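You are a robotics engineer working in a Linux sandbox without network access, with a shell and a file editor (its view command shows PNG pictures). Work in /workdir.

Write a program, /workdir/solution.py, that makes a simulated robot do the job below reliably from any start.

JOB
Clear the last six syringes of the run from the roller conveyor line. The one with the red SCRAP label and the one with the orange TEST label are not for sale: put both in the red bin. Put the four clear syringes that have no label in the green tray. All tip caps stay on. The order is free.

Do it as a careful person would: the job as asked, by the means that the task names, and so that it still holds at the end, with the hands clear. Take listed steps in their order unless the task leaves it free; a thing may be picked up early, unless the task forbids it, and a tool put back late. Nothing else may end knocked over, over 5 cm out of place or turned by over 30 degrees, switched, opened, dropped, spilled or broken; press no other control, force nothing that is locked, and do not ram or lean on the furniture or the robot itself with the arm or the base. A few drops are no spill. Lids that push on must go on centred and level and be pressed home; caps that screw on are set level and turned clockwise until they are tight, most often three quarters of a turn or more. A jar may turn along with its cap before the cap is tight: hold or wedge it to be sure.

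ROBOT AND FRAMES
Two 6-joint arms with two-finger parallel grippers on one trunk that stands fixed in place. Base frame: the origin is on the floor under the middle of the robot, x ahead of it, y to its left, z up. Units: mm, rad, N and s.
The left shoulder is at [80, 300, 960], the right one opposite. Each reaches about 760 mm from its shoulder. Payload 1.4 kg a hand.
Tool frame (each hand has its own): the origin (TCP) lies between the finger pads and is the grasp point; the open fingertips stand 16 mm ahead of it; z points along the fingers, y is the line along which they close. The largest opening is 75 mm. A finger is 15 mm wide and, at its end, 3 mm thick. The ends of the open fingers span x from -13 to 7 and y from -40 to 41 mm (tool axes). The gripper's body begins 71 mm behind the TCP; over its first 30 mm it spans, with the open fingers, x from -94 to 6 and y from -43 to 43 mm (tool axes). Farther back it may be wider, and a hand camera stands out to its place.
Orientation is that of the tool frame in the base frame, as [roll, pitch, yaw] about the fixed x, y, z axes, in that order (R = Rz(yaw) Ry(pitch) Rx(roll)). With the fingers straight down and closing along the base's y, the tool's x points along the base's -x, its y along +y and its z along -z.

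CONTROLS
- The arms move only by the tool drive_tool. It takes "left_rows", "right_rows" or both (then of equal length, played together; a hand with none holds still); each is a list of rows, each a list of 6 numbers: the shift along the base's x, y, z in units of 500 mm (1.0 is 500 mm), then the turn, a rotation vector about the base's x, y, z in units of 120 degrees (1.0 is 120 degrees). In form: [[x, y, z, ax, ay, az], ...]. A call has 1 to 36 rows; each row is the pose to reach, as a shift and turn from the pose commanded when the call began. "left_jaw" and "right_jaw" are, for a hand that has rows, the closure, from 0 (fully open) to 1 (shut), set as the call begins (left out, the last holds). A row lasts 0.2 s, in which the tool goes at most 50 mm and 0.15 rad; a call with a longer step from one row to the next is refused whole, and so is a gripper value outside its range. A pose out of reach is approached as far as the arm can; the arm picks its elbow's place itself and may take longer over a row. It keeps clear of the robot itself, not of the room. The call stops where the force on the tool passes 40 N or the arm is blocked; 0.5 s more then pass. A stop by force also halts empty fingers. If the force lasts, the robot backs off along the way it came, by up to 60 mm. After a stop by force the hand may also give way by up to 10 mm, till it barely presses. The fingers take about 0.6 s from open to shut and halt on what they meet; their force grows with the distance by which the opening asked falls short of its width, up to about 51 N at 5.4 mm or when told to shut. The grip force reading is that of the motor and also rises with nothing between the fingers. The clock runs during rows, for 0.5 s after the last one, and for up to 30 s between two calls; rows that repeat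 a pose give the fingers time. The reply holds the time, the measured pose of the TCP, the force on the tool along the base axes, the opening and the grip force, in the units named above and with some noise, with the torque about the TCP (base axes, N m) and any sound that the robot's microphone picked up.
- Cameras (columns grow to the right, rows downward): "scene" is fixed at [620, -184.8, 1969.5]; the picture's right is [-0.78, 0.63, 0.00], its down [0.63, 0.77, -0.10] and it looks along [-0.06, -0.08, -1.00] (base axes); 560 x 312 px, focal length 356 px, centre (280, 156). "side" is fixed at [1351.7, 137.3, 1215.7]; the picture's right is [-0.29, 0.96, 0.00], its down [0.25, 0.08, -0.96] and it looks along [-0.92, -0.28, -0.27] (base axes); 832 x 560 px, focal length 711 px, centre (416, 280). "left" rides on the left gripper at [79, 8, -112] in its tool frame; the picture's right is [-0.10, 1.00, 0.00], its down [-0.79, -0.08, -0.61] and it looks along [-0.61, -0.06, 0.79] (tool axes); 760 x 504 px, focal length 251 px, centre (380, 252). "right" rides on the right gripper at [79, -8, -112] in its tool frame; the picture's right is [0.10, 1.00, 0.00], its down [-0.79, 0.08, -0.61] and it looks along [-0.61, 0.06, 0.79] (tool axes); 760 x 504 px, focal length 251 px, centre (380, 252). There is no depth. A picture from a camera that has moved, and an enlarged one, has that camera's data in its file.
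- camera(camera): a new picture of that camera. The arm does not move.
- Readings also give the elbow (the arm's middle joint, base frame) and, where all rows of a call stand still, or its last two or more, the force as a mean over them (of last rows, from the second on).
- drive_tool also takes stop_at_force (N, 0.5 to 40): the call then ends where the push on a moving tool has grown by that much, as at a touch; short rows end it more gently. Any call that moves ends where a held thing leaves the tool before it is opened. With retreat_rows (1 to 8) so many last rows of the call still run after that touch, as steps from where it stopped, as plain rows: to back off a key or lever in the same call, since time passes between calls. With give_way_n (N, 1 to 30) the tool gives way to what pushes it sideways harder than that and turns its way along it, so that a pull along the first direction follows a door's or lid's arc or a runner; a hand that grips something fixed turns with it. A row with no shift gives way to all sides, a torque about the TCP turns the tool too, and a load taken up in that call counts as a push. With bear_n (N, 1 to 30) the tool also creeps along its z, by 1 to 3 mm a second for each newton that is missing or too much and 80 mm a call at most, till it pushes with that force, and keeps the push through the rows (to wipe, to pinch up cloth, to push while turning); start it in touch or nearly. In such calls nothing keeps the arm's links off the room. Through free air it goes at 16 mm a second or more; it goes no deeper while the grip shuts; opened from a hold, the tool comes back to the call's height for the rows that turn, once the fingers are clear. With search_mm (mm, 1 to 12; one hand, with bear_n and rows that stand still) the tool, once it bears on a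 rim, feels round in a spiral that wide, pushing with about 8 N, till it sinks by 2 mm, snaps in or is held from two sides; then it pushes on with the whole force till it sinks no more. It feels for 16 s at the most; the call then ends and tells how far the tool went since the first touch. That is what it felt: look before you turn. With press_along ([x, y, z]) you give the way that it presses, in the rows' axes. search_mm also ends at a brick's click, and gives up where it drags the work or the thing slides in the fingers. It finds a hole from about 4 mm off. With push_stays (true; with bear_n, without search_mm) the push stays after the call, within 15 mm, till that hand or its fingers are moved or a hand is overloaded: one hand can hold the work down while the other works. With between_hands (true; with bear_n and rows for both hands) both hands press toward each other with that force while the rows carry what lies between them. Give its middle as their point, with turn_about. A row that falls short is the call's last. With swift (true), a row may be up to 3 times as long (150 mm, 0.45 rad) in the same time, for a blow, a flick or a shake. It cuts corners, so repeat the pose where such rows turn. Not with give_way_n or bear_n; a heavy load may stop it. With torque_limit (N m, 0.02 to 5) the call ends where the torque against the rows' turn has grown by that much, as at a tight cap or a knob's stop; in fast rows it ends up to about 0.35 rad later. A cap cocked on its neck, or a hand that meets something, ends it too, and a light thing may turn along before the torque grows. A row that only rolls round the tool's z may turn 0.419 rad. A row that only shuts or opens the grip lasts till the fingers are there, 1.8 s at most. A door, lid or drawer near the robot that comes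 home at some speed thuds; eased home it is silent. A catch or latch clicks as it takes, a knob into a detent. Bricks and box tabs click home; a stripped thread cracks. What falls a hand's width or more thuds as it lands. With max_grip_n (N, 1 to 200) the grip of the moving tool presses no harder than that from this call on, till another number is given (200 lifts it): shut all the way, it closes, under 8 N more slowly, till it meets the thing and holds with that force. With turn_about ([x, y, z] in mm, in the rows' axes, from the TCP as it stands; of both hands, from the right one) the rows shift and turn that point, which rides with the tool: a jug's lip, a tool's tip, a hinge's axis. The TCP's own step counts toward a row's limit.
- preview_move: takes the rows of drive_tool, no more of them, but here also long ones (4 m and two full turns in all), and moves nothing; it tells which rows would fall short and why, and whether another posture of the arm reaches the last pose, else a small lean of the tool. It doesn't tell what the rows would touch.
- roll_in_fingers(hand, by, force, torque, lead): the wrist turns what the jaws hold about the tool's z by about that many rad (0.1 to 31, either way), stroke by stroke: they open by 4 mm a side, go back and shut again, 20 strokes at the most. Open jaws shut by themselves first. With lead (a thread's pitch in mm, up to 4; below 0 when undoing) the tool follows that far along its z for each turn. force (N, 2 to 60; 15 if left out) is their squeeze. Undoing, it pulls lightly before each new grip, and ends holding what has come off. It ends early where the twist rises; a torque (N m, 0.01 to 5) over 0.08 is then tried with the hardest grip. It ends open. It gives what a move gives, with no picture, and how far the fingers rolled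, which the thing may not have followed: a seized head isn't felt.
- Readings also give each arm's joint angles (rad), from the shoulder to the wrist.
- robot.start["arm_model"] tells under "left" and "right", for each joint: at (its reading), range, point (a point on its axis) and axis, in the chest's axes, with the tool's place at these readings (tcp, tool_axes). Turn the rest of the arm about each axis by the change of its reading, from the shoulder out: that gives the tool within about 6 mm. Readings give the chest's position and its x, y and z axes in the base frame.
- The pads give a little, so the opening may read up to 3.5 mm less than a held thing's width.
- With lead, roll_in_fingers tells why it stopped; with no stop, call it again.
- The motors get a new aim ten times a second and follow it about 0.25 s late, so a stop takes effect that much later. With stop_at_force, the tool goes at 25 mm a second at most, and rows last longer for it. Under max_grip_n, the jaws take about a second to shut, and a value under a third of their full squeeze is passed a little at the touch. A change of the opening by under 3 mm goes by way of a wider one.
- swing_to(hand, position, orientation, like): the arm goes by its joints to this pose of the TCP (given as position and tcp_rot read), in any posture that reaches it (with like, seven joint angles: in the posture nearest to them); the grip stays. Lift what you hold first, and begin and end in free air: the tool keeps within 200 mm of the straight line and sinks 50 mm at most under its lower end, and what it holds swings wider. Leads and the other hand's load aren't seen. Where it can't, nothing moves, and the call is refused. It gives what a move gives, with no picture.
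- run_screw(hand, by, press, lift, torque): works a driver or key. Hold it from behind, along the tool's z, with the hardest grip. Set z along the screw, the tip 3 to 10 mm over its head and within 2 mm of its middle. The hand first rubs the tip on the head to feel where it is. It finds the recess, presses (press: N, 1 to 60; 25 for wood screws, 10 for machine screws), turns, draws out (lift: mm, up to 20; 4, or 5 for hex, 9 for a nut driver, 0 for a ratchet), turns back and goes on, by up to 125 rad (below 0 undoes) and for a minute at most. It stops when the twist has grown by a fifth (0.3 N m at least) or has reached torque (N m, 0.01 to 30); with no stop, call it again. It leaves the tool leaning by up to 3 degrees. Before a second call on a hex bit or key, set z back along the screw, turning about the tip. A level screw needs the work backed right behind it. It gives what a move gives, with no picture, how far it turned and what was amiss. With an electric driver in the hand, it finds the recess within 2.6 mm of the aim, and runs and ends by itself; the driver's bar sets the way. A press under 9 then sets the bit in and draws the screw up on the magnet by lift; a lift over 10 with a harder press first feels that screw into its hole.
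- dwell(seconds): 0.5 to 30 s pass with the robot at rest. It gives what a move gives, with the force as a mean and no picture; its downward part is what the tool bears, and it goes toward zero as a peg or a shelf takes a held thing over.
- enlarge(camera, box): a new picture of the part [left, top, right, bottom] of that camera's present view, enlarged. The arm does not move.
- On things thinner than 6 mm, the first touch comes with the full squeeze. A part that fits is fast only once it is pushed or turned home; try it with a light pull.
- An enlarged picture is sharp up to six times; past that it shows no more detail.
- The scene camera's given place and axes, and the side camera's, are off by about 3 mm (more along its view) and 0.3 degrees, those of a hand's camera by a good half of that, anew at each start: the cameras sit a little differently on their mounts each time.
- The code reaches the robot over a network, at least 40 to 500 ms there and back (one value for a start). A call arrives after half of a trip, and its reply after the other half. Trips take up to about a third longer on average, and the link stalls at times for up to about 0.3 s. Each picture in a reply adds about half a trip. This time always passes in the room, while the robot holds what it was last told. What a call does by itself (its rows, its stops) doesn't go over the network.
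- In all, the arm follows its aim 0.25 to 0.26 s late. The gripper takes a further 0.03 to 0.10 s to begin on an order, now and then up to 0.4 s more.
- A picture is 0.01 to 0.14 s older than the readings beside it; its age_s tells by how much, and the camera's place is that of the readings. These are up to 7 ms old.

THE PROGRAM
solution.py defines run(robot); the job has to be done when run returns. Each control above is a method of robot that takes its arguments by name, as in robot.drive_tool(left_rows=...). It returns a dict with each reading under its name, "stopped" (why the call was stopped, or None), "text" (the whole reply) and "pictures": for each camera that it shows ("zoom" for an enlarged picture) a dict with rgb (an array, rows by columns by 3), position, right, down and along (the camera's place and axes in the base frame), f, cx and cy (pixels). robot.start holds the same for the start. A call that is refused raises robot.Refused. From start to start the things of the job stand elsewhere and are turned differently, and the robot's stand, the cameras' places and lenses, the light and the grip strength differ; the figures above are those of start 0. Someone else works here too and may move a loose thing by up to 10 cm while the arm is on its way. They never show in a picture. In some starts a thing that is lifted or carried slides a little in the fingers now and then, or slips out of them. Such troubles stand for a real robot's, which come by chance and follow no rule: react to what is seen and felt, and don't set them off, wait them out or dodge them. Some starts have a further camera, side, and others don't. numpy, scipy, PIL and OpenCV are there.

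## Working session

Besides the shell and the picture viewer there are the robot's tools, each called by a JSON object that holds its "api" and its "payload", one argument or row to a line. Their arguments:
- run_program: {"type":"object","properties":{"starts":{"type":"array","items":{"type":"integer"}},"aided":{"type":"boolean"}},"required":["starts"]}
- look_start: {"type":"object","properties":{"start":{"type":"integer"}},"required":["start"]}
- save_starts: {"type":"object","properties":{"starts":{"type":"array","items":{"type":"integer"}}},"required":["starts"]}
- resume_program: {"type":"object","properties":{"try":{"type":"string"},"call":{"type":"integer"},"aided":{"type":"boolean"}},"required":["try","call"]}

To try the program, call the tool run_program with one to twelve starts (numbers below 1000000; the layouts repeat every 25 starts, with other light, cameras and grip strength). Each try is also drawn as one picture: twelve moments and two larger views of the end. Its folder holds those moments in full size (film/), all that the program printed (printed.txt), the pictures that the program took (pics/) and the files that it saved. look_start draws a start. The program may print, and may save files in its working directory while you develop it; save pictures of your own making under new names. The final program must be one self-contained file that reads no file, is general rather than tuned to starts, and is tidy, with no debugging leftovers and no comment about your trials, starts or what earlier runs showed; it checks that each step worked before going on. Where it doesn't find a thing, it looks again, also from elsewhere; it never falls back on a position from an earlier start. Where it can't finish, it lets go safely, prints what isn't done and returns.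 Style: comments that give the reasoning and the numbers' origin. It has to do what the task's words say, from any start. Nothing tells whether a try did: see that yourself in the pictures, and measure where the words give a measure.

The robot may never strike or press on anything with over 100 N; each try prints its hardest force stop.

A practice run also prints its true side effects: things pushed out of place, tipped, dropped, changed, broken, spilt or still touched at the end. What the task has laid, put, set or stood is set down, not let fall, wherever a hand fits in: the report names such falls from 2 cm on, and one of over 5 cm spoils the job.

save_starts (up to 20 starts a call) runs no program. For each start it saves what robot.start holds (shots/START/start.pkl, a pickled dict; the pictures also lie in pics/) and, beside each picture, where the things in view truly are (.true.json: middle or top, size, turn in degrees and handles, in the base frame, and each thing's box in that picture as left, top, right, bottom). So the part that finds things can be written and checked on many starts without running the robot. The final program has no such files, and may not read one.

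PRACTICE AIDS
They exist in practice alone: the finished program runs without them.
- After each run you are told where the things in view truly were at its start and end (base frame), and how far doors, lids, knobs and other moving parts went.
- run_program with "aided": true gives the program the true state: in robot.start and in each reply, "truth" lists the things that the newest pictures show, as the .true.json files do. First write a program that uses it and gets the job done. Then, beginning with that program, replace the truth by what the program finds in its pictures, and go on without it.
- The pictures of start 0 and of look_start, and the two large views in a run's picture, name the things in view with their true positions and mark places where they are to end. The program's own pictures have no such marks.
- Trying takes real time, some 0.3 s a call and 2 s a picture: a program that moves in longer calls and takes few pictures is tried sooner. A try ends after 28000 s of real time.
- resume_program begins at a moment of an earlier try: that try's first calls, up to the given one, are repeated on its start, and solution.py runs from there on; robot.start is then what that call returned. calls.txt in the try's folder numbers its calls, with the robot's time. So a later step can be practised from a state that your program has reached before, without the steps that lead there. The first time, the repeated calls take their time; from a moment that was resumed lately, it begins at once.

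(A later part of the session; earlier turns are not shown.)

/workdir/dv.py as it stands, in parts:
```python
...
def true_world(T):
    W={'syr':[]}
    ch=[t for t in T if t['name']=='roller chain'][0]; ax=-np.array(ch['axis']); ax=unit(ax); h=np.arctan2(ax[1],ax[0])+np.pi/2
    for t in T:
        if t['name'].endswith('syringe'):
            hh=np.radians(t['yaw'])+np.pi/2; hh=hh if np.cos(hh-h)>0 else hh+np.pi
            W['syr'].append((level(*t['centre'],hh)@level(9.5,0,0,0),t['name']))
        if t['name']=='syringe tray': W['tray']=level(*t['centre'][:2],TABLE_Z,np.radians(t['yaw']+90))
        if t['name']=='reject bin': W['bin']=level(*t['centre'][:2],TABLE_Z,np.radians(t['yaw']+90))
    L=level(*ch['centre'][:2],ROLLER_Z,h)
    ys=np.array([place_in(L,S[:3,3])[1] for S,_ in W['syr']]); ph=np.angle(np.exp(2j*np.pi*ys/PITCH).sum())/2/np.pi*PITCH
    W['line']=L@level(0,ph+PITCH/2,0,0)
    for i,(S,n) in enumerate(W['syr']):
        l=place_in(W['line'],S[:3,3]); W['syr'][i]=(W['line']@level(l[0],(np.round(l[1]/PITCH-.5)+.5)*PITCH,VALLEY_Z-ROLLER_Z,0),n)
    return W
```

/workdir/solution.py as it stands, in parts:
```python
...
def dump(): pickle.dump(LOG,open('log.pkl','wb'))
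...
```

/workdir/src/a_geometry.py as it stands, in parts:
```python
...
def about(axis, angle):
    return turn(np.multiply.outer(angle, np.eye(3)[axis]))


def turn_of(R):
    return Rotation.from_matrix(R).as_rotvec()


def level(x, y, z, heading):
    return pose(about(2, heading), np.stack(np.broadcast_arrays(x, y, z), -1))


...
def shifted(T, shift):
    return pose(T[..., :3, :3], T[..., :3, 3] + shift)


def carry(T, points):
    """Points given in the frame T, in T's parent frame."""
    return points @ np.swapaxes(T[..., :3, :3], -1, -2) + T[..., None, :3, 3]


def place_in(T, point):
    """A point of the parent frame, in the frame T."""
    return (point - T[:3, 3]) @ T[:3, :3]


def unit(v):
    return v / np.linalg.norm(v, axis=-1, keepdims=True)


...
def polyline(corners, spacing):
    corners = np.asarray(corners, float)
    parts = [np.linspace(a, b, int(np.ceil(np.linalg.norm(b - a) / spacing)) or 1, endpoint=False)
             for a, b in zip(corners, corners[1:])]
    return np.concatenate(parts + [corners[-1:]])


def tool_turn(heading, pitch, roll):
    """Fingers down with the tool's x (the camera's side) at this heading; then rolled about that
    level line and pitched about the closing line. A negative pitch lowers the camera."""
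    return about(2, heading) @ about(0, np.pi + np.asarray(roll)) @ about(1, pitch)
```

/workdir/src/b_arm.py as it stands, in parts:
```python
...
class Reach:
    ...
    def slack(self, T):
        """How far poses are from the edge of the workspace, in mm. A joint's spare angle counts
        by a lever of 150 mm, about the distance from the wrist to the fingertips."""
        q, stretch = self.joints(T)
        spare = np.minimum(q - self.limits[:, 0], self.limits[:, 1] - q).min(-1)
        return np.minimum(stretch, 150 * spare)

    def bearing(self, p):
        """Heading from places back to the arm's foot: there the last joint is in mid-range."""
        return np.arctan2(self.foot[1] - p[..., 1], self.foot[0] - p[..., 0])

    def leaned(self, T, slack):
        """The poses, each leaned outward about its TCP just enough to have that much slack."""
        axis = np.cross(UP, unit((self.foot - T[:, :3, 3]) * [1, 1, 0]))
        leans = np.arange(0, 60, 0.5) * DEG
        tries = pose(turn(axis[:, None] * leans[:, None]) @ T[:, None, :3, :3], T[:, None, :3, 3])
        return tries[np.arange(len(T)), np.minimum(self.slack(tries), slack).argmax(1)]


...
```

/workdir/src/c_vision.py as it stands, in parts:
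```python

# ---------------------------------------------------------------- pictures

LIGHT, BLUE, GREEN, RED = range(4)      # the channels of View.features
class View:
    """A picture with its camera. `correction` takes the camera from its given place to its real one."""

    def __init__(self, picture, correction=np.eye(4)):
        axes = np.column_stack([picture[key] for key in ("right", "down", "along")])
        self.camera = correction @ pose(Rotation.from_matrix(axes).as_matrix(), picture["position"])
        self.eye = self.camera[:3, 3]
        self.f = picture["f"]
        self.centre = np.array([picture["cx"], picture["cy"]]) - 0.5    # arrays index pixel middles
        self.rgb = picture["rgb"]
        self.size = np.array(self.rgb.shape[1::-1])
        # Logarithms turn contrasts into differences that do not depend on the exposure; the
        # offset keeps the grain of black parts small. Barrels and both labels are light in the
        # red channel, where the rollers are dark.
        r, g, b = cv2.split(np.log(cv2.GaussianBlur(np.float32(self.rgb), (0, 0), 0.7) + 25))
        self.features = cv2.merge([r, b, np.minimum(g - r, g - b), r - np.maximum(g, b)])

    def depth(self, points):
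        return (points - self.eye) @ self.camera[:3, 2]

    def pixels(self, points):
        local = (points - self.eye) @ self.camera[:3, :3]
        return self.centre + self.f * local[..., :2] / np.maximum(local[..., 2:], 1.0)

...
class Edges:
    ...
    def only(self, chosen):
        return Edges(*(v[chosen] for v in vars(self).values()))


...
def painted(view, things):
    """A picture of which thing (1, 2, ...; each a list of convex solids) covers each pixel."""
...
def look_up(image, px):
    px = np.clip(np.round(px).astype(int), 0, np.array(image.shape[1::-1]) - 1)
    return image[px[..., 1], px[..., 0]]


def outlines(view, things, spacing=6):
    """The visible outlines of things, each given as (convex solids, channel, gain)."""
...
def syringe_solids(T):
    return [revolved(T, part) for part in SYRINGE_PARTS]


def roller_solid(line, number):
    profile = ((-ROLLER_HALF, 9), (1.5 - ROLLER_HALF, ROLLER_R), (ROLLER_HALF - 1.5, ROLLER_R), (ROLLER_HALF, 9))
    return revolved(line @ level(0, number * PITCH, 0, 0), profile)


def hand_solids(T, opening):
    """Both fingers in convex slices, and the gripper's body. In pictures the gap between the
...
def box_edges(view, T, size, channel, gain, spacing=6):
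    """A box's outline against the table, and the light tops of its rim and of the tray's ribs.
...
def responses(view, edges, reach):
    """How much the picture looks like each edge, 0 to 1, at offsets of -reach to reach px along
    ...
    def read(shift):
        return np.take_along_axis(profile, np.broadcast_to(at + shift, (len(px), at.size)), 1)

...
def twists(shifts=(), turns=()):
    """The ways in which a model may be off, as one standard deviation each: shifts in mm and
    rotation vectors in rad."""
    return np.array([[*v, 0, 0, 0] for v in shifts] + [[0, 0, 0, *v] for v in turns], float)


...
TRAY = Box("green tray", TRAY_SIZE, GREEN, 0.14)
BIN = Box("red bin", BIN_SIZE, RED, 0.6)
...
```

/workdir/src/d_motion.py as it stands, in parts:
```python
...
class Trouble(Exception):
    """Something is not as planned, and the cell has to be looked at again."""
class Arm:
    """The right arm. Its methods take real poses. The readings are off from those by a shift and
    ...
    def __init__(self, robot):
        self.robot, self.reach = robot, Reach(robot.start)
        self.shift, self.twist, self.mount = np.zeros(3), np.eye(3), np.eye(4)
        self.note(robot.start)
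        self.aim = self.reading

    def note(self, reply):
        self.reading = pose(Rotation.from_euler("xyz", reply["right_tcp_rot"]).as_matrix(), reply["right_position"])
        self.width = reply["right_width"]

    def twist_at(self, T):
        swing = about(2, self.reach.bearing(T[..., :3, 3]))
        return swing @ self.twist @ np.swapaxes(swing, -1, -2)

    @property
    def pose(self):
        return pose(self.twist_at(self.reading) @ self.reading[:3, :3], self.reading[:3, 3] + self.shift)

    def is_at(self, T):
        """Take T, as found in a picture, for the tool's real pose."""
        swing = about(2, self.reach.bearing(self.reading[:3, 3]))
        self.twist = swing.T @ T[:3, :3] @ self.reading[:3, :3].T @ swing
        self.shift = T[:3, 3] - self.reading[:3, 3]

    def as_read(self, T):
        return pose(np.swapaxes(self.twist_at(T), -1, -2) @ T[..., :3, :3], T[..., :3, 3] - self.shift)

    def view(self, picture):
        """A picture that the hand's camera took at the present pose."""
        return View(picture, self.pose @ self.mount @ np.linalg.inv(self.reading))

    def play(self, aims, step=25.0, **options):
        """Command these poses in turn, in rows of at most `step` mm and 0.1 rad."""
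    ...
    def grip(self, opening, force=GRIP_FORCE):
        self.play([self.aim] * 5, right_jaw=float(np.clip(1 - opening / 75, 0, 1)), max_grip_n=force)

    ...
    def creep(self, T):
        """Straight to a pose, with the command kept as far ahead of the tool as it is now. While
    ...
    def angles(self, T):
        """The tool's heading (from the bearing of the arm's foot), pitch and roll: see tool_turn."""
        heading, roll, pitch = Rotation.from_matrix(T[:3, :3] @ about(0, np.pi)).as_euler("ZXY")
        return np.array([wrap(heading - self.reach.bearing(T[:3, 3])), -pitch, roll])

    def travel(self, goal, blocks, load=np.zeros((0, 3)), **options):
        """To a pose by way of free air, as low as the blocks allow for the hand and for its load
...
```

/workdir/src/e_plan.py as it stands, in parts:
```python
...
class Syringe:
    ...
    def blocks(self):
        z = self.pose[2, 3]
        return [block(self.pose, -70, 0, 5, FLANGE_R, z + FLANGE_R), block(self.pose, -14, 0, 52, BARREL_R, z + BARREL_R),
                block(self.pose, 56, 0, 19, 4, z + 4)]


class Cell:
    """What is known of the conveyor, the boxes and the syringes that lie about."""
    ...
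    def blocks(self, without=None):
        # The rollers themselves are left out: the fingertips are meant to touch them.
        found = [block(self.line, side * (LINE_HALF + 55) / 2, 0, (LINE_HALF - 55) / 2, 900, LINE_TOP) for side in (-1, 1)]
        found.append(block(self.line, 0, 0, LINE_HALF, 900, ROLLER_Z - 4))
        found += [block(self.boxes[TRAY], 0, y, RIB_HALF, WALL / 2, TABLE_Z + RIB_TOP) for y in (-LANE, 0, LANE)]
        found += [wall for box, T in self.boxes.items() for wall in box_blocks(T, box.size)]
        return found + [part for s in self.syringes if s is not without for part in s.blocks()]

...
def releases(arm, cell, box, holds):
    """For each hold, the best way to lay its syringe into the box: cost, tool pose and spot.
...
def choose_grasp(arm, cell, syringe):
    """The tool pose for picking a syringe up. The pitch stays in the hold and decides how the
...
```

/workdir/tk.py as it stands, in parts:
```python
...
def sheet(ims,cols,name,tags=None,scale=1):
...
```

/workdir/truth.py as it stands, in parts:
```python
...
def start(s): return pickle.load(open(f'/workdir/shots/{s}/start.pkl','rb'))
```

```bash
cd /workdir; python - <<'EOF'
p='/workdir/src/d_motion.py'; s=open(p).read()
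s=s.replace("""        self.note(robot.start)
        self.aim = self.reading
""","""        self.note(robot.start)
        self.aim = self.reading
        view = View(robot.start["pictures"]["right"])
        self.camera = np.linalg.inv(self.reading) @ view.camera
        self.mount = self.find_mount(view)

    def find_mount(self, view):
        \"\"\"How far the hand's camera sits from its given place, from where it shows the fingers.\"\"\"
        def fingers(move):
            edges = outlines(view, [(hand_solids(move @ self.reading, self.width), LIGHT, -5.0)], 4)
            return edges.only(place_in(move @ self.reading, edges.points)[:, 2] > -50)

        fit = fit_edges(view, fingers, twists(2 * np.eye(3)), self.reading[:3, 3])
        return shifted(np.eye(4), -fit.move[:3, 3] @ self.reading[:3, :3] * (fit.support > 0.4))
""")
s=s.replace("self.shift, self.twist, self.mount = np.zeros(3), np.eye(3), np.eye(4)","self.shift, self.twist = np.zeros(3), np.eye(3)")
s=s.replace('''    def view(self, picture):
        """A picture that the hand's camera took at the present pose."""
        return View(picture, self.pose @ self.mount @ np.linalg.inv(self.reading))
''','''    def look(self):
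        """A new picture from the hand's camera; its given place is also the newest reading."""
        view = View(self.robot.camera(camera="right")["pictures"]["right"])
        self.reading = view.camera @ np.linalg.inv(self.camera)
        self.place(view)
        return view

    def place(self, view):
        view.camera = self.pose @ self.mount @ self.camera
''')
open(p,'w').write(s)
p='/workdir/src/c_vision.py'; s=open(p).read()
s=s.replace('''    """A picture with its camera. `correction` takes the camera from its given place to its real one."""

    def __init__(self, picture, correction=np.eye(4)):''','''    """A picture with its camera."""

    def __init__(self, picture):''')
s=s.replace('''        self.camera = correction @ pose(Rotation.from_matrix(axes).as_matrix(), picture["position"])
        self.eye = self.camera[:3, 3]
''','''        self.camera = pose(Rotation.from_matrix(axes).as_matrix(), picture["position"])
''')
s=s.replace('''    def depth(self, points):''','''    @property
    def eye(self):
        return self.camera[:3, 3]

    def depth(self, points):''')
open(p,'w').write(s)
EOF
cat > src/f_job.py <<'EOF'


# ---------------------------------------------------------------- the job

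class Job:
    def __init__(self, robot):
        self.robot, self.arm, self.cell = robot, Arm(robot), Cell()
        self.hold = None        # the tool's pose in the frame of the syringe that it holds

    # ---- looking with the hand's camera

    def load(self):
        return np.zeros((0, 3)) if self.hold is None else carry(np.linalg.inv(self.hold), LOAD)

    def unhidden(self, view, edges_at, with_load=True):
        """The same model without the edges that the hand or its load may cover."""
        solids = hand_solids(self.arm.pose, self.arm.width)
        if with_load and self.hold is not None:
            solids += syringe_solids(self.arm.pose @ np.linalg.inv(self.hold))
        covered = cv2.dilate(painted(view, [solids]), np.ones((7, 7)))

        def model(move):
            edges = edges_at(move)
            return edges and edges.only(look_up(covered, view.pixels(edges.points)) == 0)
        return model

    def locate_hand(self, view, edges_at, mm, degrees):
        """Correct the hand's pose by things whose places are known."""
        freedom = twists(mm * np.eye(3), degrees * DEG * np.eye(3))
        fit = fit_edges(view, self.unhidden(view, edges_at), freedom, self.arm.pose[:3, 3])
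        if fit.support < 0.45:
            return False
        self.arm.is_at(np.linalg.inv(fit.move) @ self.arm.pose)
        self.arm.place(view)
        return True

    def sight_line(self, syringe, mm, degrees):
        """Find the hand over the rollers, and then the syringe in its valley."""
        view, line = self.arm.look(), self.cell.line
        middle = round(place_in(line, syringe.pose[:3, 3])[1] / PITCH)
        near = [s for s in self.cell.syringes if np.linalg.norm(s.pose[:3, 3] - syringe.pose[:3, 3]) < 5 * PITCH]

        def scene(move):
            return outlines(view, [([roller_solid(move @ line, k)], BLUE, 4.0) for k in range(middle - 4, middle + 5)]
                            + [(syringe_solids(move @ s.pose), LIGHT, 4.0) for s in near])

        if not self.locate_hand(view, scene, mm, degrees):
            raise Trouble("the rollers do not look as expected")
        T = syringe.pose
        fit = fit_edges(view, self.unhidden(view, lambda move: outlines(view, [(syringe_solids(move @ T), LIGHT, 4.0)], 3)),
                        twists([4 * T[:3, 0], 1.0 * T[:3, 1]]), T[:3, 3])
        if fit.support < 0.4:
            raise Trouble("the syringe is no longer in its place")
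        syringe.pose = fit.move @ T

    def sight_box(self, box, mm, degrees):
        view, T = self.arm.look(), self.cell.boxes[box]
        if not self.locate_hand(view, lambda move: box_edges(view, move @ T, box.size, box.channel, 1.4 / box.tint), mm, degrees):
            raise Trouble(f"the {box.name} is no longer in its place")
        return view

    def sight_load(self, view):
        """Measure how the syringe sits in the fingers; it can slide and swivel between the pads."""
        tool = self.arm.pose
        T = tool @ np.linalg.inv(self.hold)
        model = self.unhidden(view, lambda move: outlines(view, [(syringe_solids(move @ T), LIGHT, 4.0)], 3), False)
        freedom = twists([5 * T[:3, 0], 1.5 * T[:3, 2], 0.7 * tool[:3, 1]], [4 * DEG * tool[:3, 1], 1 * DEG * T[:3, 2]])
        fit = fit_edges(view, model, freedom, carry(tool, TIP[None])[0])
        return fit

    # ---- moving a syringe

    def pick(self, syringe):
        arm, cell = self.arm, self.cell
        grasp = np.linalg.inv(syringe.pose) @ choose_grasp(arm, cell, syringe)

        def over(height):
            return shifted(syringe.pose @ grasp, height * UP)

        arm.travel(over(HOVER), cell.blocks(), right_jaw=1 - PINCH_OPENING / 75)
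        self.sight_line(syringe, 7, 3)
        if arm.reach.slack(arm.as_read(over(0))) < 4:
            grasp = np.linalg.inv(syringe.pose) @ choose_grasp(arm, cell, syringe)
        arm.play(arm.reach.leaned(arm.as_read(np.array([over(28)])), 3))
        arm.creep(over(20))
        self.sight_line(syringe, 2.5, 1)
        arm.creep(over(10))
        arm.creep(over(-7))
        miss = place_in(over(0), arm.pose[:3, 3]) @ over(0)[:3, :3].T
        note("pressed", miss.round(1))
        arm.grip(0)
        note("shut", arm.width, (arm.pose[:3, 3] - over(0)[:3, 3]).round(1))
        if not 14 < arm.width < 19.5:
            raise Trouble("the fingers did not get the barrel")
        cell.syringes.remove(syringe)
        self.hold = pose(about(0, 0.0), np.zeros(3)) @ grasp
        arm.play(arm.reach.leaned(arm.as_read(np.array([over(20), over(HOVER)])), 3), step=10)
        self.sight_load(arm.look())

    def put(self, syringe):
        arm, cell, box = self.arm, self.cell, syringe.box
        # The way leads over the conveyor and the table, not across the gap to the floor.
        along = place_in(cell.line, cell.boxes[TRAY][:3, 3])[1]
        way = polyline([arm.pose[:3, 3], carry(cell.line, np.array([[0, along, arm.pose[2, 3] - ROLLER_Z]]))[0]], 10)
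        way = way[np.linalg.norm((way - arm.reach.foot)[:, :2], axis=1) < 580]
        if len(way) > 3:
            arm.travel(pose(arm.pose[:3, :3], way[-1]), cell.blocks(), self.load())
        (cost, release, spot), = releases(arm, cell, box, self.hold[None])
        arm.travel(shifted(release, 20 * UP), cell.blocks(), self.load())
        self.sight_load(self.sight_box(box, 7, 3))
        (cost, release, spot), = releases(arm, cell, box, self.hold[None])
        note("release", round(cost), ((release @ np.linalg.inv(self.hold))[:3, 3] - spot[:3, 3]).round(1), (arm.angles(release) / DEG).round())
        arm.travel(shifted(release, 20 * UP), cell.blocks(), self.load())
        top = arm.pose[2, 3] - release[2, 3]
        for height in np.append(np.linspace(top, 8, int(top / 25) + 2)[1:], 0):
            arm.creep(shifted(release, height * UP))
        note("down", (arm.pose[:3, 3] - release[:3, 3]).round(1))
        self.sight_load(self.sight_box(box, 2.5, 1))
        note("seen", (arm.pose[:3, 3] - release[:3, 3]).round(1))
        arm.grip(LET_GO_OPENING)
        self.hold, syringe.pose = None, spot
        cell.syringes.append(syringe)
        arm.play(arm.reach.leaned(arm.as_read(shifted(release, np.outer(np.linspace(0, top + 10, 5)[1:], UP))), 3), step=15)
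        self.sight_box(box, 2.5, 1)

    def park(self):
        place = self.arm.reach.foot * [1, 1, 0] + [180, 100, 1020]
        self.arm.travel(pose(tool_turn(self.arm.reach.bearing(place), -20 * DEG, 0), place), self.cell.blocks())
EOF
cat > dev_aided.py <<'EOF'

# ---- development only
import pickle, time
LOG=[]; NOTE=[]; VERB=True
def note(*a):
    print('%5.1f'%NOW[0],*a)
NOW=[0.0]
class Spy:
    def __init__(s,r): s.r=r; s.start=r.start; s.Refused=r.Refused; s.truth=r.start.get('truth'); s.n=0
    def __getattr__(s,name):
        def call(**kw):
            r=getattr(s.r,name)(**kw); s.n+=1
            NOW[0]=r.get('time',NOW[0])
            if r.get('truth'): s.truth=r['truth']
            e={k:v for k,v in r.items() if k!='pictures'}; e['pics']={k:{**p,'rgb':cv2.imencode('.png',p['rgb'])[1]} for k,p in (r.get('pictures') or {}).items()}
            LOG.append(dict(n=s.n,name=name,kw=kw,**e))
            if r.get('stopped') or 'sound' in r.get('text','').lower() or 'hear' in r.get('text','').lower(): note('CALL',s.n,r.get('stopped'),r['text'][-200:])
            return r
        return call
_fit=fit_edges; FITS=[]
def fit_edges(view,edges_at,freedom,pivot):
    import sys
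    F=_fit(view,edges_at,freedom,pivot); who=sys._getframe(1).f_code.co_name
    if who=='locate_hand': who=sys._getframe(2).f_code.co_name+'*'
    im=view.rgb.copy(); e=edges_at(F.move)
    if e is not None and len(e.points):
        for p,r in zip(view.pixels(e.points),responses(view,e,2)[:,1:4].max(1)): cv2.circle(im,tuple(np.int32(np.round(p))),1,(0,255,0) if r>.25 else (255,0,255),-1)
    txt='%s %.2f %d %s %s'%(who,F.support,F.count,(carry(F.move,pivot[None])[0]-pivot).round(1),np.degrees(turn_of(F.move[:3,:3])).round(1))
    cv2.imwrite('fit%03d.jpg'%len(FITS),cv2.putText(im[...,::-1].copy(),'%d '%len(FITS)+txt,(5,im.shape[0]-8),0,.5,(0,255,255),1)); note(' fit',len(FITS),txt); FITS.append(txt)
    return F
def true_world(T):
    W={'syr':[]}
    ch=[t for t in T if t['name']=='roller chain'][0]; ax=-np.array(ch['axis']); ax=unit(ax); h=np.arctan2(ax[1],ax[0])+np.pi/2
    for t in T:
        if t['name'].endswith('syringe'):
            hh=np.radians(t['yaw'])+np.pi/2; hh=hh if np.cos(hh-h)>0 else hh+np.pi
            W['syr'].append((level(*t['centre'],hh)@level(9.5,0,0,0),t['name']))
        if t['name']=='syringe tray': W['tray']=level(*t['centre'][:2],TABLE_Z,np.radians(t['yaw']+90))
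        if t['name']=='reject bin': W['bin']=level(*t['centre'][:2],TABLE_Z,np.radians(t['yaw']+90))
    L=level(*ch['centre'][:2],ROLLER_Z,h)
    ys=np.array([place_in(L,S[:3,3])[1] for S,_ in W['syr']]); ph=np.angle(np.exp(2j*np.pi*ys/PITCH).sum())/2/np.pi*PITCH
    W['line']=L@level(0,ph+PITCH/2,0,0)
    for i,(S,n) in enumerate(W['syr']):
        l=place_in(W['line'],S[:3,3]); W['syr'][i]=(W['line']@level(l[0],(np.round(l[1]/PITCH-.5)+.5)*PITCH,VALLEY_Z-ROLLER_Z,0),n)
    return W
def tiles(robot,cell,zoom=3):
    v=View(robot.camera(camera='scene')['pictures']['scene'])
    pts=np.concatenate([carry(T,np.array([[x,y,0.] for x in(-130,130) for y in (-110,110)])) for T in cell.boxes.values()]+[carry(T,np.array([[x,y,0.] for x in(-90,90) for y in (-60,60)])) for T in POS])
    px=v.pixels(pts); lo=np.maximum(px.min(0),0); hi=np.minimum(px.max(0),v.size); size=np.array([168,94])
    n=np.ceil((hi-lo)/size).astype(int); lo=np.clip((lo+hi)/2-n*size/2,0,None).astype(int)
    for i in range(n[0]):
        for j in range(n[1]):
            a=np.minimum(lo+size*[i,j],v.size-size); robot.enlarge(camera='scene',box=[int(x) for x in (*a,*(a+size))])
POS=[]
def run(robot):
    robot=Spy(robot); job=Job(robot); c=job.cell
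    def take():
        W=true_world(robot.truth); c.line=W['line']; c.boxes={TRAY:W['tray'],BIN:W['bin']}; c.syringes=[Syringe(S,n!='syringe') for S,n in W['syr']]
    try:
        take(); job.park(); robot.camera(camera='scene'); take(); POS.extend(s.pose for s in c.syringes); tiles(robot,c)
        for s in sorted(c.syringes,key=lambda s:np.linalg.norm(s.pose[:3,3]-c.boxes[TRAY][:3,3])*0-s.pose[0,3]):
            note('---',s.pose[:2,3].round(),s.labelled); job.pick(s); note('err',job.arm.shift.round(1),np.degrees(turn_of(job.arm.twist)).round(1)); job.put(s); note('err',job.arm.shift.round(1),np.degrees(turn_of(job.arm.twist)).round(1))
        job.park(); tiles(robot,c)
    except Trouble as t:
        note('TROUBLE',t); robot.camera(camera='right'); tiles(robot,c)
    finally:
        pickle.dump(dict(start={k:v for k,v in robot.start.items()},log=LOG),open('log.pkl','wb'))
    print('\n'*40)
EOF
cat > mk.sh <<'EOF'
#!/bin/bash
cat src/*.py $@ > solution.py; python -m pyflakes solution.py 2>/dev/null; python -c "import ast;ast.parse(open('solution.py').read())"
EOF
./mk.sh dev_aided.py
```

```text
(no output)
```

{"api": "run_program", "payload": {
  "starts": [14],
  "aided": true
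}}

```text
start 14: the program ran to its end; ended at 239 s after 160 calls; force stops 0; side effects: none; picture: runs/007_start14/film.png
truly, at the start (base frame, mm): syringe middle [521.0, -568.0, 890.0], turned 0.0 degrees; syringe tray middle [606.0, -355.0, 870.0], turned -85.0 degrees; syringe middle [394.0, -567.0, 890.0], turned 0.0 degrees; syringe middle [331.0, -566.0, 890.0], turned 0.0 degrees; syringe middle [267.0, -567.0, 890.0], turned 0.0 degrees; test syringe middle [458.0, -563.0, 890.0], turned 180.0 degrees; reject bin middle [605.0, -140.0, 897.0], turned -179.0 degrees; scrap syringe middle [204.0, -563.0, 890.0], turned 180.0 degrees; syringe plunger middle [204.0, -584.0, 890.0], slid to -0.0 (shut 0.0, open 66.0); tip cap middle [203.0, -497.0, 890.0], turned 180.0 degrees; tip cap middle [267.0, -501.0, 891.0], turned 0.0 degrees; syringe plunger middle [267.0, -588.0, 890.0], slid to 0.0 (shut 0.0, open 66.0); tip cap middle [331.0, -500.0, 891.0], turned 0.0 degrees; syringe plunger middle [331.0, -587.0, 890.0], slid to 0.0 (shut 0.0, open 66.0); roller chain middle [346.0, -560.0, 879.0], slid to -0.0 (shut -4.0, open 36.0); tip cap middle [394.0, -501.0, 891.0], turned 0.0 degrees
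truly, at the end (base frame, mm): syringe middle [615.0, -370.0, 875.0], turned 96.0 degrees; syringe tray middle [603.0, -355.0, 870.0], turned -85.0 degrees; syringe middle [610.0, -331.0, 875.0], turned 90.0 degrees; syringe middle [616.0, -407.0, 875.0], turned 91.0 degrees; syringe middle [607.0, -300.0, 875.0], turned 97.0 degrees; test syringe middle [645.0, -128.0, 875.0], turned 0.0 degrees; reject bin middle [605.0, -140.0, 897.0], turned -179.0 degrees; scrap syringe middle [625.0, -145.0, 875.0], turned -179.0 degrees; tip cap middle [541.0, -307.0, 872.0], turned 97.0 degrees; tip cap middle [544.0, -338.0, 872.0], turned 90.0 degrees; tip cap middle [550.0, -376.0, 872.0], turned 96.0 degrees; tip cap middle [550.0, -412.0, 872.0], turned 91.0 degrees; roller chain middle [346.0, -560.0, 879.0], slid to -0.0 (shut -4.0, open 36.0); syringe plunger middle [625.0, -166.0, 876.0], slid to 0.0 (shut 0.0, open 66.0); tip cap middle [624.0, -79.0, 872.0], turned -179.0 degrees; syringe plunger middle [627.0, -298.0, 876.0], slid to 0.0 (shut 0.0, open 66.0)
truly, parts that move: syringe plunger slides from 0 (shut) to 66 (open) mm: -0 at the start, -0 to -0 on the way, 0 at the end; roller chain slides from -4 (shut) to 36 (open) mm: -0 at the start, -0 to -0 on the way, -0 at the end; conveyor emergency stop slides from 0 (shut) to 8 (open) mm: 0 at the start, 0 to 0 on the way, 0 at the end; speed dial turns from 0 (shut) to 100 (open) degrees: 50 at the start, 50 to 50 on the way, 50 at the end
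.96 106 [ 0.1  0.9 -0.6] [1.2 0.  0.2]
139.8 err [ 2.2 -0.7 -0.9] [-2.3  0.2 -0.3]
147.7  fit 36 sight_box* 0.89 287 [ 4.1  2.4 -2.5] [ 0.9 -0.2  0.1]
147.7  fit 37 sight_load 0.80 107 [ 0.2  0.1 -1.1] [-0.1  0.8  0.1]
147.7 release 9 [0.  0.  9.3] [ 16. -30.   6.]
152.6 down [ 0.1 -0.  -3.3]
152.6  fit 38 sight_box* 0.86 298 [0.3 0.2 0.3] [-0.   0.   0.1]
152.6  fit 39 sight_load 0.91 109 [-0.6  0.  -0.2] [ 0.1 -1.1  0.1]
152.6 seen [-0.3 -0.1 -3.8]
156.6  fit 40 sight_box* 0.83 290 [-1.3 -0.6 -0.6] [-0.2  0.3 -0.3]
156.6 err [-0.9 -2.6  2. ] [-1.6  0.4 -0.2]
156.6 --- [ 267. -558.] False
163.0  fit 41 sight_line* 0.89 659 [-3.  -0.1  2.6] [-0.6  0.5  0.1]
163.0  fit 42 sight_line 0.94 158 [-0.1 -0.5  0. ] [0. 0. 0.]
165.1  fit 43 sight_line* 0.82 666 [-0.   0.1  0.3] [-0.  -0.1  0. ]
165.1  fit 44 sight_line 0.82 175 [-0. -0.  0.] [0. 0. 0.]
167.5 pressed [-0.  -1.6  1. ]
169.9 shut 17.1 [-0.3 -2.6  0.4]
171.7  fit 45 sight_load 0.91 149 [ 0.1  0.9 -1.5] [ 1.   0.  -0.1]
171.7 err [ 2.2 -2.6 -0.9] [-2.4  0.1 -0.3]
183.3  fit 46 sight_box* 0.83 264 [-0.2  1.3 -2.4] [ 0.8 -0.6  0.4]
183.3  fit 47 sight_load 0.95 150 [ 0.4  0.2 -2.2] [-0.   0.1 -0.5]
183.3 release 9 [0.  0.  9.3] [  5. -30.  -6.]
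187.9 down [ 0.7  1.  -0.9]
187.9  fit 48 sight_box* 0.79 275 [ 2.  -0.2  0.7] [ 0.2  0.1 -0.1]
187.9  fit 49 sight_load 0.85 151 [-0.3  0.2 -0.9] [ 0.  -0.1 -0.3]
187.9 seen [-1.1  1.  -1.7]
192.3  fit 50 sight_box* 0.89 291 [-0.6 -1.3 -1.5] [-0.3  0.2 -0.3]
192.3 err [ 1.  -2.4  2.3] [-1.6 -0.1 -0.3]
192.3 --- [ 204. -554.] True
199.4  fit 51 sight_line* 0.88 571 [-1.7  0.2  2.8] [-0.1  0.7  0.4]
199.4  fit 52 sight_line 0.79 178 [0.1 0.5 0. ] [0. 0. 0.]
201.7  fit 53 sight_line* 0.88 607 [-0.1 -0.4  0.2] [-0.1  0.1  0.1]
201.7  fit 54 sight_line 0.79 191 [-0.   0.3  0. ] [0. 0. 0.]
204.3 pressed [-0.5 -0.   0.6]
206.7 shut 16.9 [ 0.7 -0.6  0.2]
208.7  fit 55 sight_load 0.75 155 [ 0.2  1.  -0.5] [ 0.9 -0.   0.3]
208.7 err [ 2.9 -2.3 -0.7] [-2.4  0.1 -0.8]
219.4  fit 56 sight_box* 0.76 189 [ 7.2  4.6 -0.3] [ 0.9  2.9 -0.6]
219.4  fit 57 sight_load 0.87 153 [0.1 1.2 0.1] [0.7 0.  0.6]
219.4 release 45 [ 0.   0.  22.8] [-103.   -8.  -30.]
226.6 down [-0.4  0.6  1.3]
226.6  fit 58 sight_box* 0.58 221 [-2.9 -0.1  0.7] [0.  0.3 0. ]
226.6  fit 59 sight_load 0.70 151 [0.6 0.9 0. ] [0.5 0.  0.7]
226.6 seen [2.2 0.4 0.3]
230.8  fit 60 sight_box* 0.76 202 [ 3.6 -1.3 -1.2] [-0.3 -0.6 -0.1]
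230.8 err [-4.9 -5.6 -0. ] [-1.2  2.4 -0.1]
```

View /workdir/runs/007_start14/film.png

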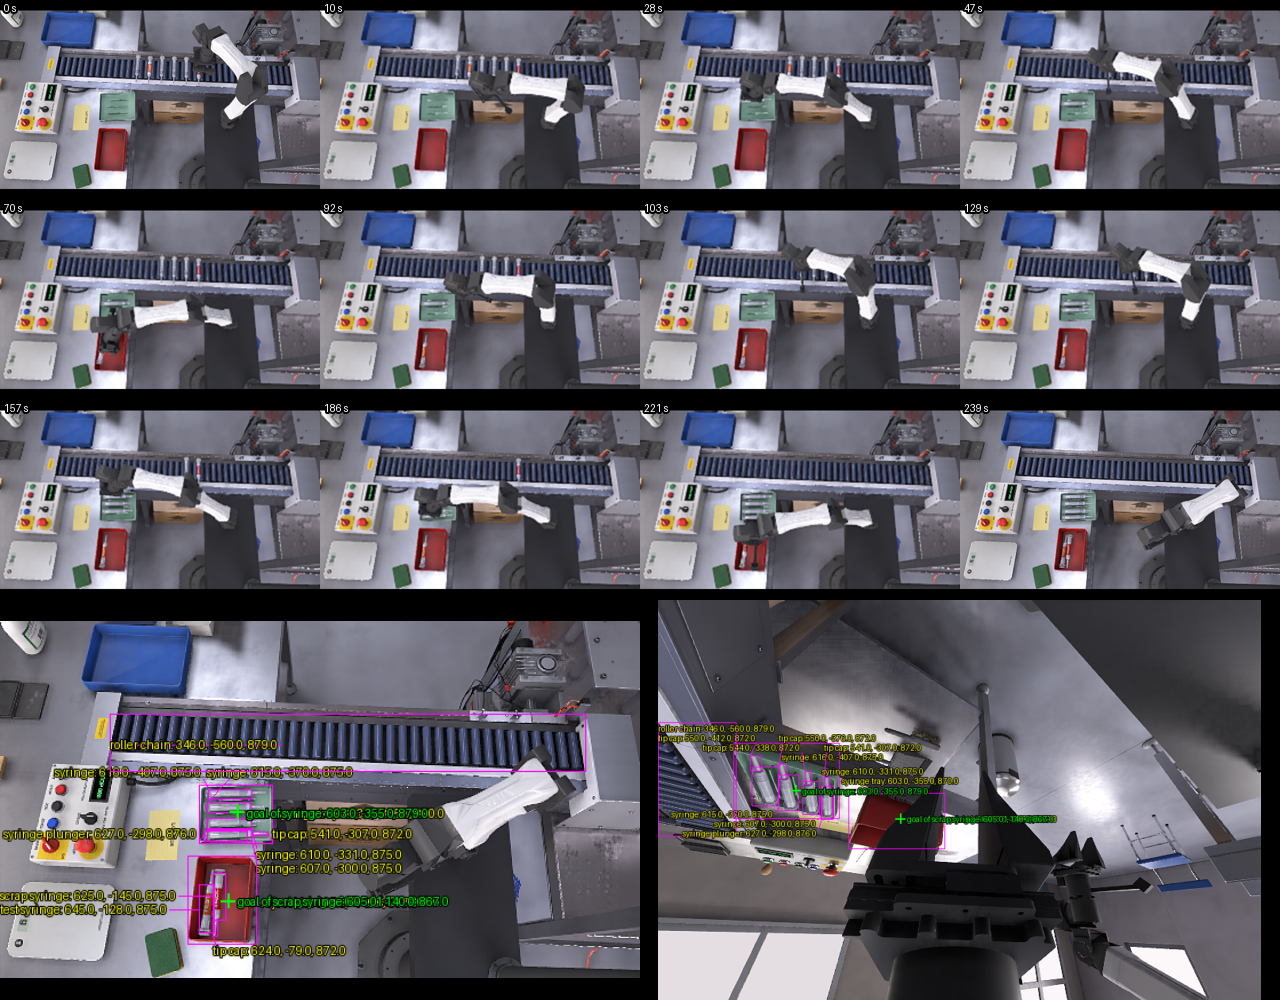

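```bash
cd /workdir; head -66 runs/007_start14/printed.txt; ls runs/007_start14 | head -5; du -sh runs/007_start14; cat > fits.py <<'EOF'
import sys,glob,cv2
from tk import *
d=glob.glob('/workdir/runs/%03d_*'%int(sys.argv[1]))[0]
sheet([cv2.imread(d+'/fit%03d.jpg'%int(k))[...,::-1] for k in sys.argv[2:]],2,'a')
EOF
python fits.py 7 1 5 6 8 9 10
```

```text
  0.0  fit 0 find_mount 0.92 114 [-2.9  1.6  0.5] [0. 0. 0.]
  4.5 --- [ 521. -558.] False
 13.2  fit 1 sight_line* 0.89 691 [-0.6  2.1  1.3] [-1.9  1.3  0.4]
 13.2  fit 2 sight_line 1.00 147 [-0.  -0.3  0. ] [0. 0. 0.]
 15.5  fit 3 sight_line* 0.80 699 [0.8 1.6 0.6] [-0.1 -0.1  0.3]
 15.5  fit 4 sight_line 0.81 170 [-0.   0.6  0. ] [0. 0. 0.]
 17.8 pressed [-0.6  0.1  1.2]
 20.2 shut 17.0 [-0.3 -0.9  1.4]
 22.0  fit 5 sight_load 0.91 121 [ 0.2 -0.9 -2.1] [ 1.1 -0.   0.1]
 22.0 err [-0.2 -3.6 -2. ] [-2.3  0.1 -0.7]
 27.8  fit 6 sight_box* 0.86 281 [ 1.2 -0.2 -3.8] [ 0.6 -0.2 -0.6]
 27.8  fit 7 sight_load 0.73 120 [ 2.   0.2 -2.1] [-0.   0.3 -0.3]
 27.8 release 7 [0. 0. 7.] [ 12. -37.  -0.]
 32.6 down [ 1.   0.3 -0. ]
 32.6  fit 8 sight_box* 0.87 324 [0.9 0.3 0. ] [0.2 0.1 0.1]
 32.6  fit 9 sight_load 0.82 127 [ 1.1  0.2 -1.1] [ 0.1 -1.  -0.3]
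 32.6 seen [ 0.   0.1 -0.1]
 36.4  fit 10 sight_box* 0.86 294 [ 0.1 -0.8  0.6] [-0.2 -0.   0. ]
 36.4 err [-2.4 -2.9  1.2] [-1.6  0.  -0.1]
 36.4 --- [ 458. -554.] True
 44.4  fit 11 sight_line* 0.81 608 [-3.3 -3.3  2.2] [-0.4  0.5  0.1]
 44.4  fit 12 sight_line 0.75 148 [0.  1.3 0. ] [0. 0. 0.]
 46.7  fit 13 sight_line* 0.77 608 [-0.4  0.9  0.1] [-0.1  0.   0.2]
 46.7  fit 14 sight_line 0.74 143 [-0.1 -0.7  0. ] [0. 0. 0.]
 49.3 pressed [-0.9 -1.4  1.2]
 51.5 shut 16.6 [ 0.8 -2.3  0.5]
 53.5  fit 15 sight_load 0.98 88 [ 0.1  1.7 -0.1] [ 2.2  0.  -0.5]
 53.5 err [ 1.3 -0.4 -1.1] [-2.3  0.2 -0.3]
 69.6  fit 16 sight_box* 0.67 247 [ 4.2  3.9 -3.5] [ 0.5  0.4 -0.6]
 69.6  fit 17 sight_load 0.85 84 [ 0.3 -2.1 -2.2] [-3.7  0.4 -1.9]
 69.6 release 8 [0.  0.  4.5] [ 76. -37.  30.]
 78.0 down [0.9 0.5 5.7]
 78.0  fit 18 sight_box* 0.67 137 [ 0.8 -0.4  0.4] [ 0.1 -0.3  0.2]
 78.0  fit 19 sight_load 0.00 95 [-0.  -1.4 -0.1] [ 0.4  0.  -0. ]
 78.0 seen [-0.1  1.3  5.3]
 82.1  fit 20 sight_box* 0.71 214 [-0.5 -0.9 -1. ] [ 0.  -0.1 -0.4]
 82.1 err [-3.2 -3.   3. ] [-1.6  0.1  0.4]
 82.1 --- [ 394. -558.] False
 95.9  fit 21 sight_line* 0.82 637 [-4.6 -2.3  3.3] [-0.5  0.6  0.7]
 95.9  fit 22 sight_line 0.79 156 [-0.   0.3  0. ] [0. 0. 0.]
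 98.3  fit 23 sight_line* 0.78 642 [-0.2 -0.3  0.3] [ 0.  -0.   0.1]
 98.3  fit 24 sight_line 0.79 154 [-0.   0.3  0. ] [0. 0. 0.]
101.0 pressed [0.2 0.  1.2]
103.3 shut 16.7 [ 0.  -1.1  0.6]
105.3  fit 25 sight_load 0.97 107 [ 0.  -0.  -0.9] [ 0.8  0.  -0.4]
105.3 err [ 1.7 -0.4 -0.5] [-2.3  0.2 -0.4]
116.1  fit 26 sight_box* 0.89 247 [ 2.6  2.9 -2.1] [ 0.7 -0.4 -0.1]
116.1  fit 27 sight_load 0.59 108 [ 1.3  0.2 -1.6] [-0.   0.3 -0.5]
116.1 release 7 [0. 0. 7.] [  9. -30.   0.]
120.9 down [-0.5  0.4 -1. ]
120.9  fit 28 sight_box* 0.83 347 [0.9 0.  0.1] [0.  0.2 0.2]
120.9  fit 29 sight_load 0.89 108 [ 0.4  0.2 -1.4] [-0.1  0.8 -0.4]
120.9 seen [-1.3  0.4 -0.9]
124.6  fit 30 sight_box* 0.91 258 [ 0.1 -1.8 -0.1] [ 0.  -0.  -0.4]
124.6 err [-1.9 -1.5  1.6] [-1.6  0.1 -0.1]
124.6 --- [ 331. -556.] False
130.8  fit 31 sight_line* 0.82 645 [-3.8 -0.1  2.1] [-0.5  0.6  0.2]
130.8  fit 32 sight_line 0.77 155 [-0.  -0.7  0. ] [0. 0. 0.]
132.9  fit 33 sight_line* 0.76 625 [-0.2 -0.8  0.4] [ 0.1 -0.1 -0. ]
132.9  fit 34 sight_line 0.77 154 [-0.   0.8  0. ] [0. 0. 0.]
135.6 pressed [-0.  -0.8  0.5]
138.0 shut 16.6 [ 0.2 -2.3 -0.1]
139.8  fit 35 sight_load 0.96 106 [ 0.1  0.9 -0.6] [1.2 0.  0.2]
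139.8 err [ 2.2 -0.7 -0.9] [-2.3  0.2 -0.3]
147.7  fit 36 sight_box* 0.89 287 [ 4.1  2.4 -2.5] [ 0.9 -0.2  0.1]
147.7  fit 37 sight_load 0.80 107 [ 0.2  0.1 -1.1] [-0.1  0.8  0.1]
calls.txt
film
film.png
fit000.jpg
fit001.jpg
61M	runs/007_start14
```

View /workdir/view/a.png

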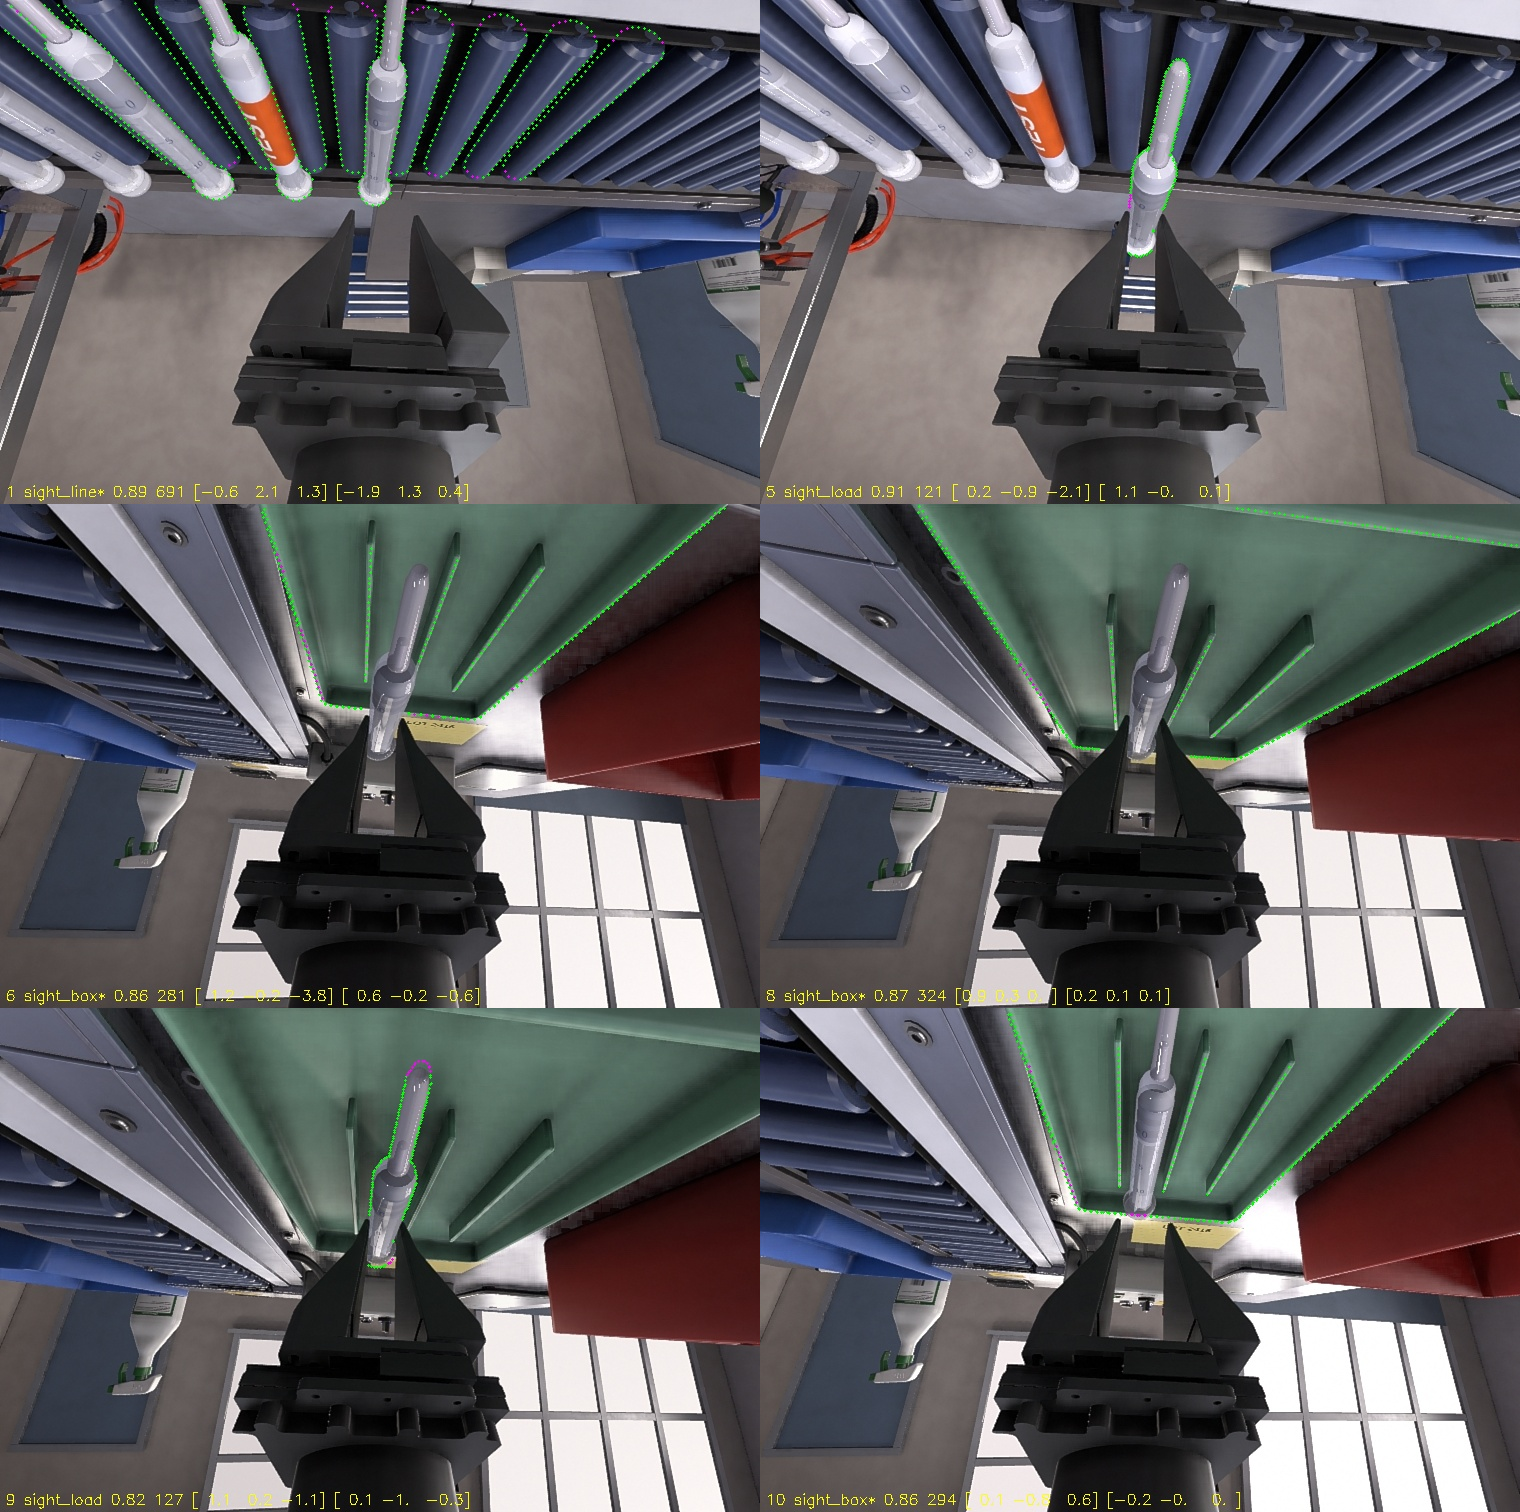

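```bash
cd /workdir; df -h . | tail -1; python - <<'EOF'
p='dev_aided.py'; s=open(p).read()
s=s.replace("""    print('%5.1f'%NOW[0],*a)""","""    print('%5.1f'%NOW[0],*a,file=open('notes.txt','a'))
    if a[0] in ('TROUBLE','CALL'): print('%5.1f'%NOW[0],*a)""")
s=s.replace("cv2.imencode('.png',p['rgb'])[1]","cv2.imencode('.jpg',p['rgb'],[cv2.IMWRITE_JPEG_QUALITY,97,cv2.IMWRITE_JPEG_SAMPLING_FACTOR,cv2.IMWRITE_JPEG_SAMPLING_FACTOR_444])[1]")
s=s.replace("    print('\\n'*40)\n","")
open(p,'w').write(s)
p='src/f_job.py'; s=open(p).read()
s=s.replace("def sight_load(self, view):","def sight_load(self, view, channel, gain):")
s=s.replace("lambda move: outlines(view, [(syringe_solids(move @ T), LIGHT, 4.0)], 3), False)","lambda move: outlines(view, [(syringe_solids(move @ T), channel, gain)], 3), False)")
s=s.replace("""        return fit

    # ---- moving""","""        if fit.support > 0.5:
            self.hold = np.linalg.inv(fit.move @ T) @ tool

    # ---- moving""")
s=s.replace("self.sight_load(arm.look())","self.sight_load(arm.look(), LIGHT, 4.0)")
s=s.replace("self.sight_load(self.sight_box(box, 7, 3))","self.sight_load(self.sight_box(box, 7, 3), box.channel, -1.2 / box.tint)")
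s=s.replace("self.sight_load(self.sight_box(box, 2.5, 1))","self.sight_load(self.sight_box(box, 2.5, 1), box.channel, -1.2 / box.tint)")
open(p,'w').write(s)
EOF
./mk.sh dev_aided.py
```

```text
/dev/vda        252G  1.7G   80G   3% /
```

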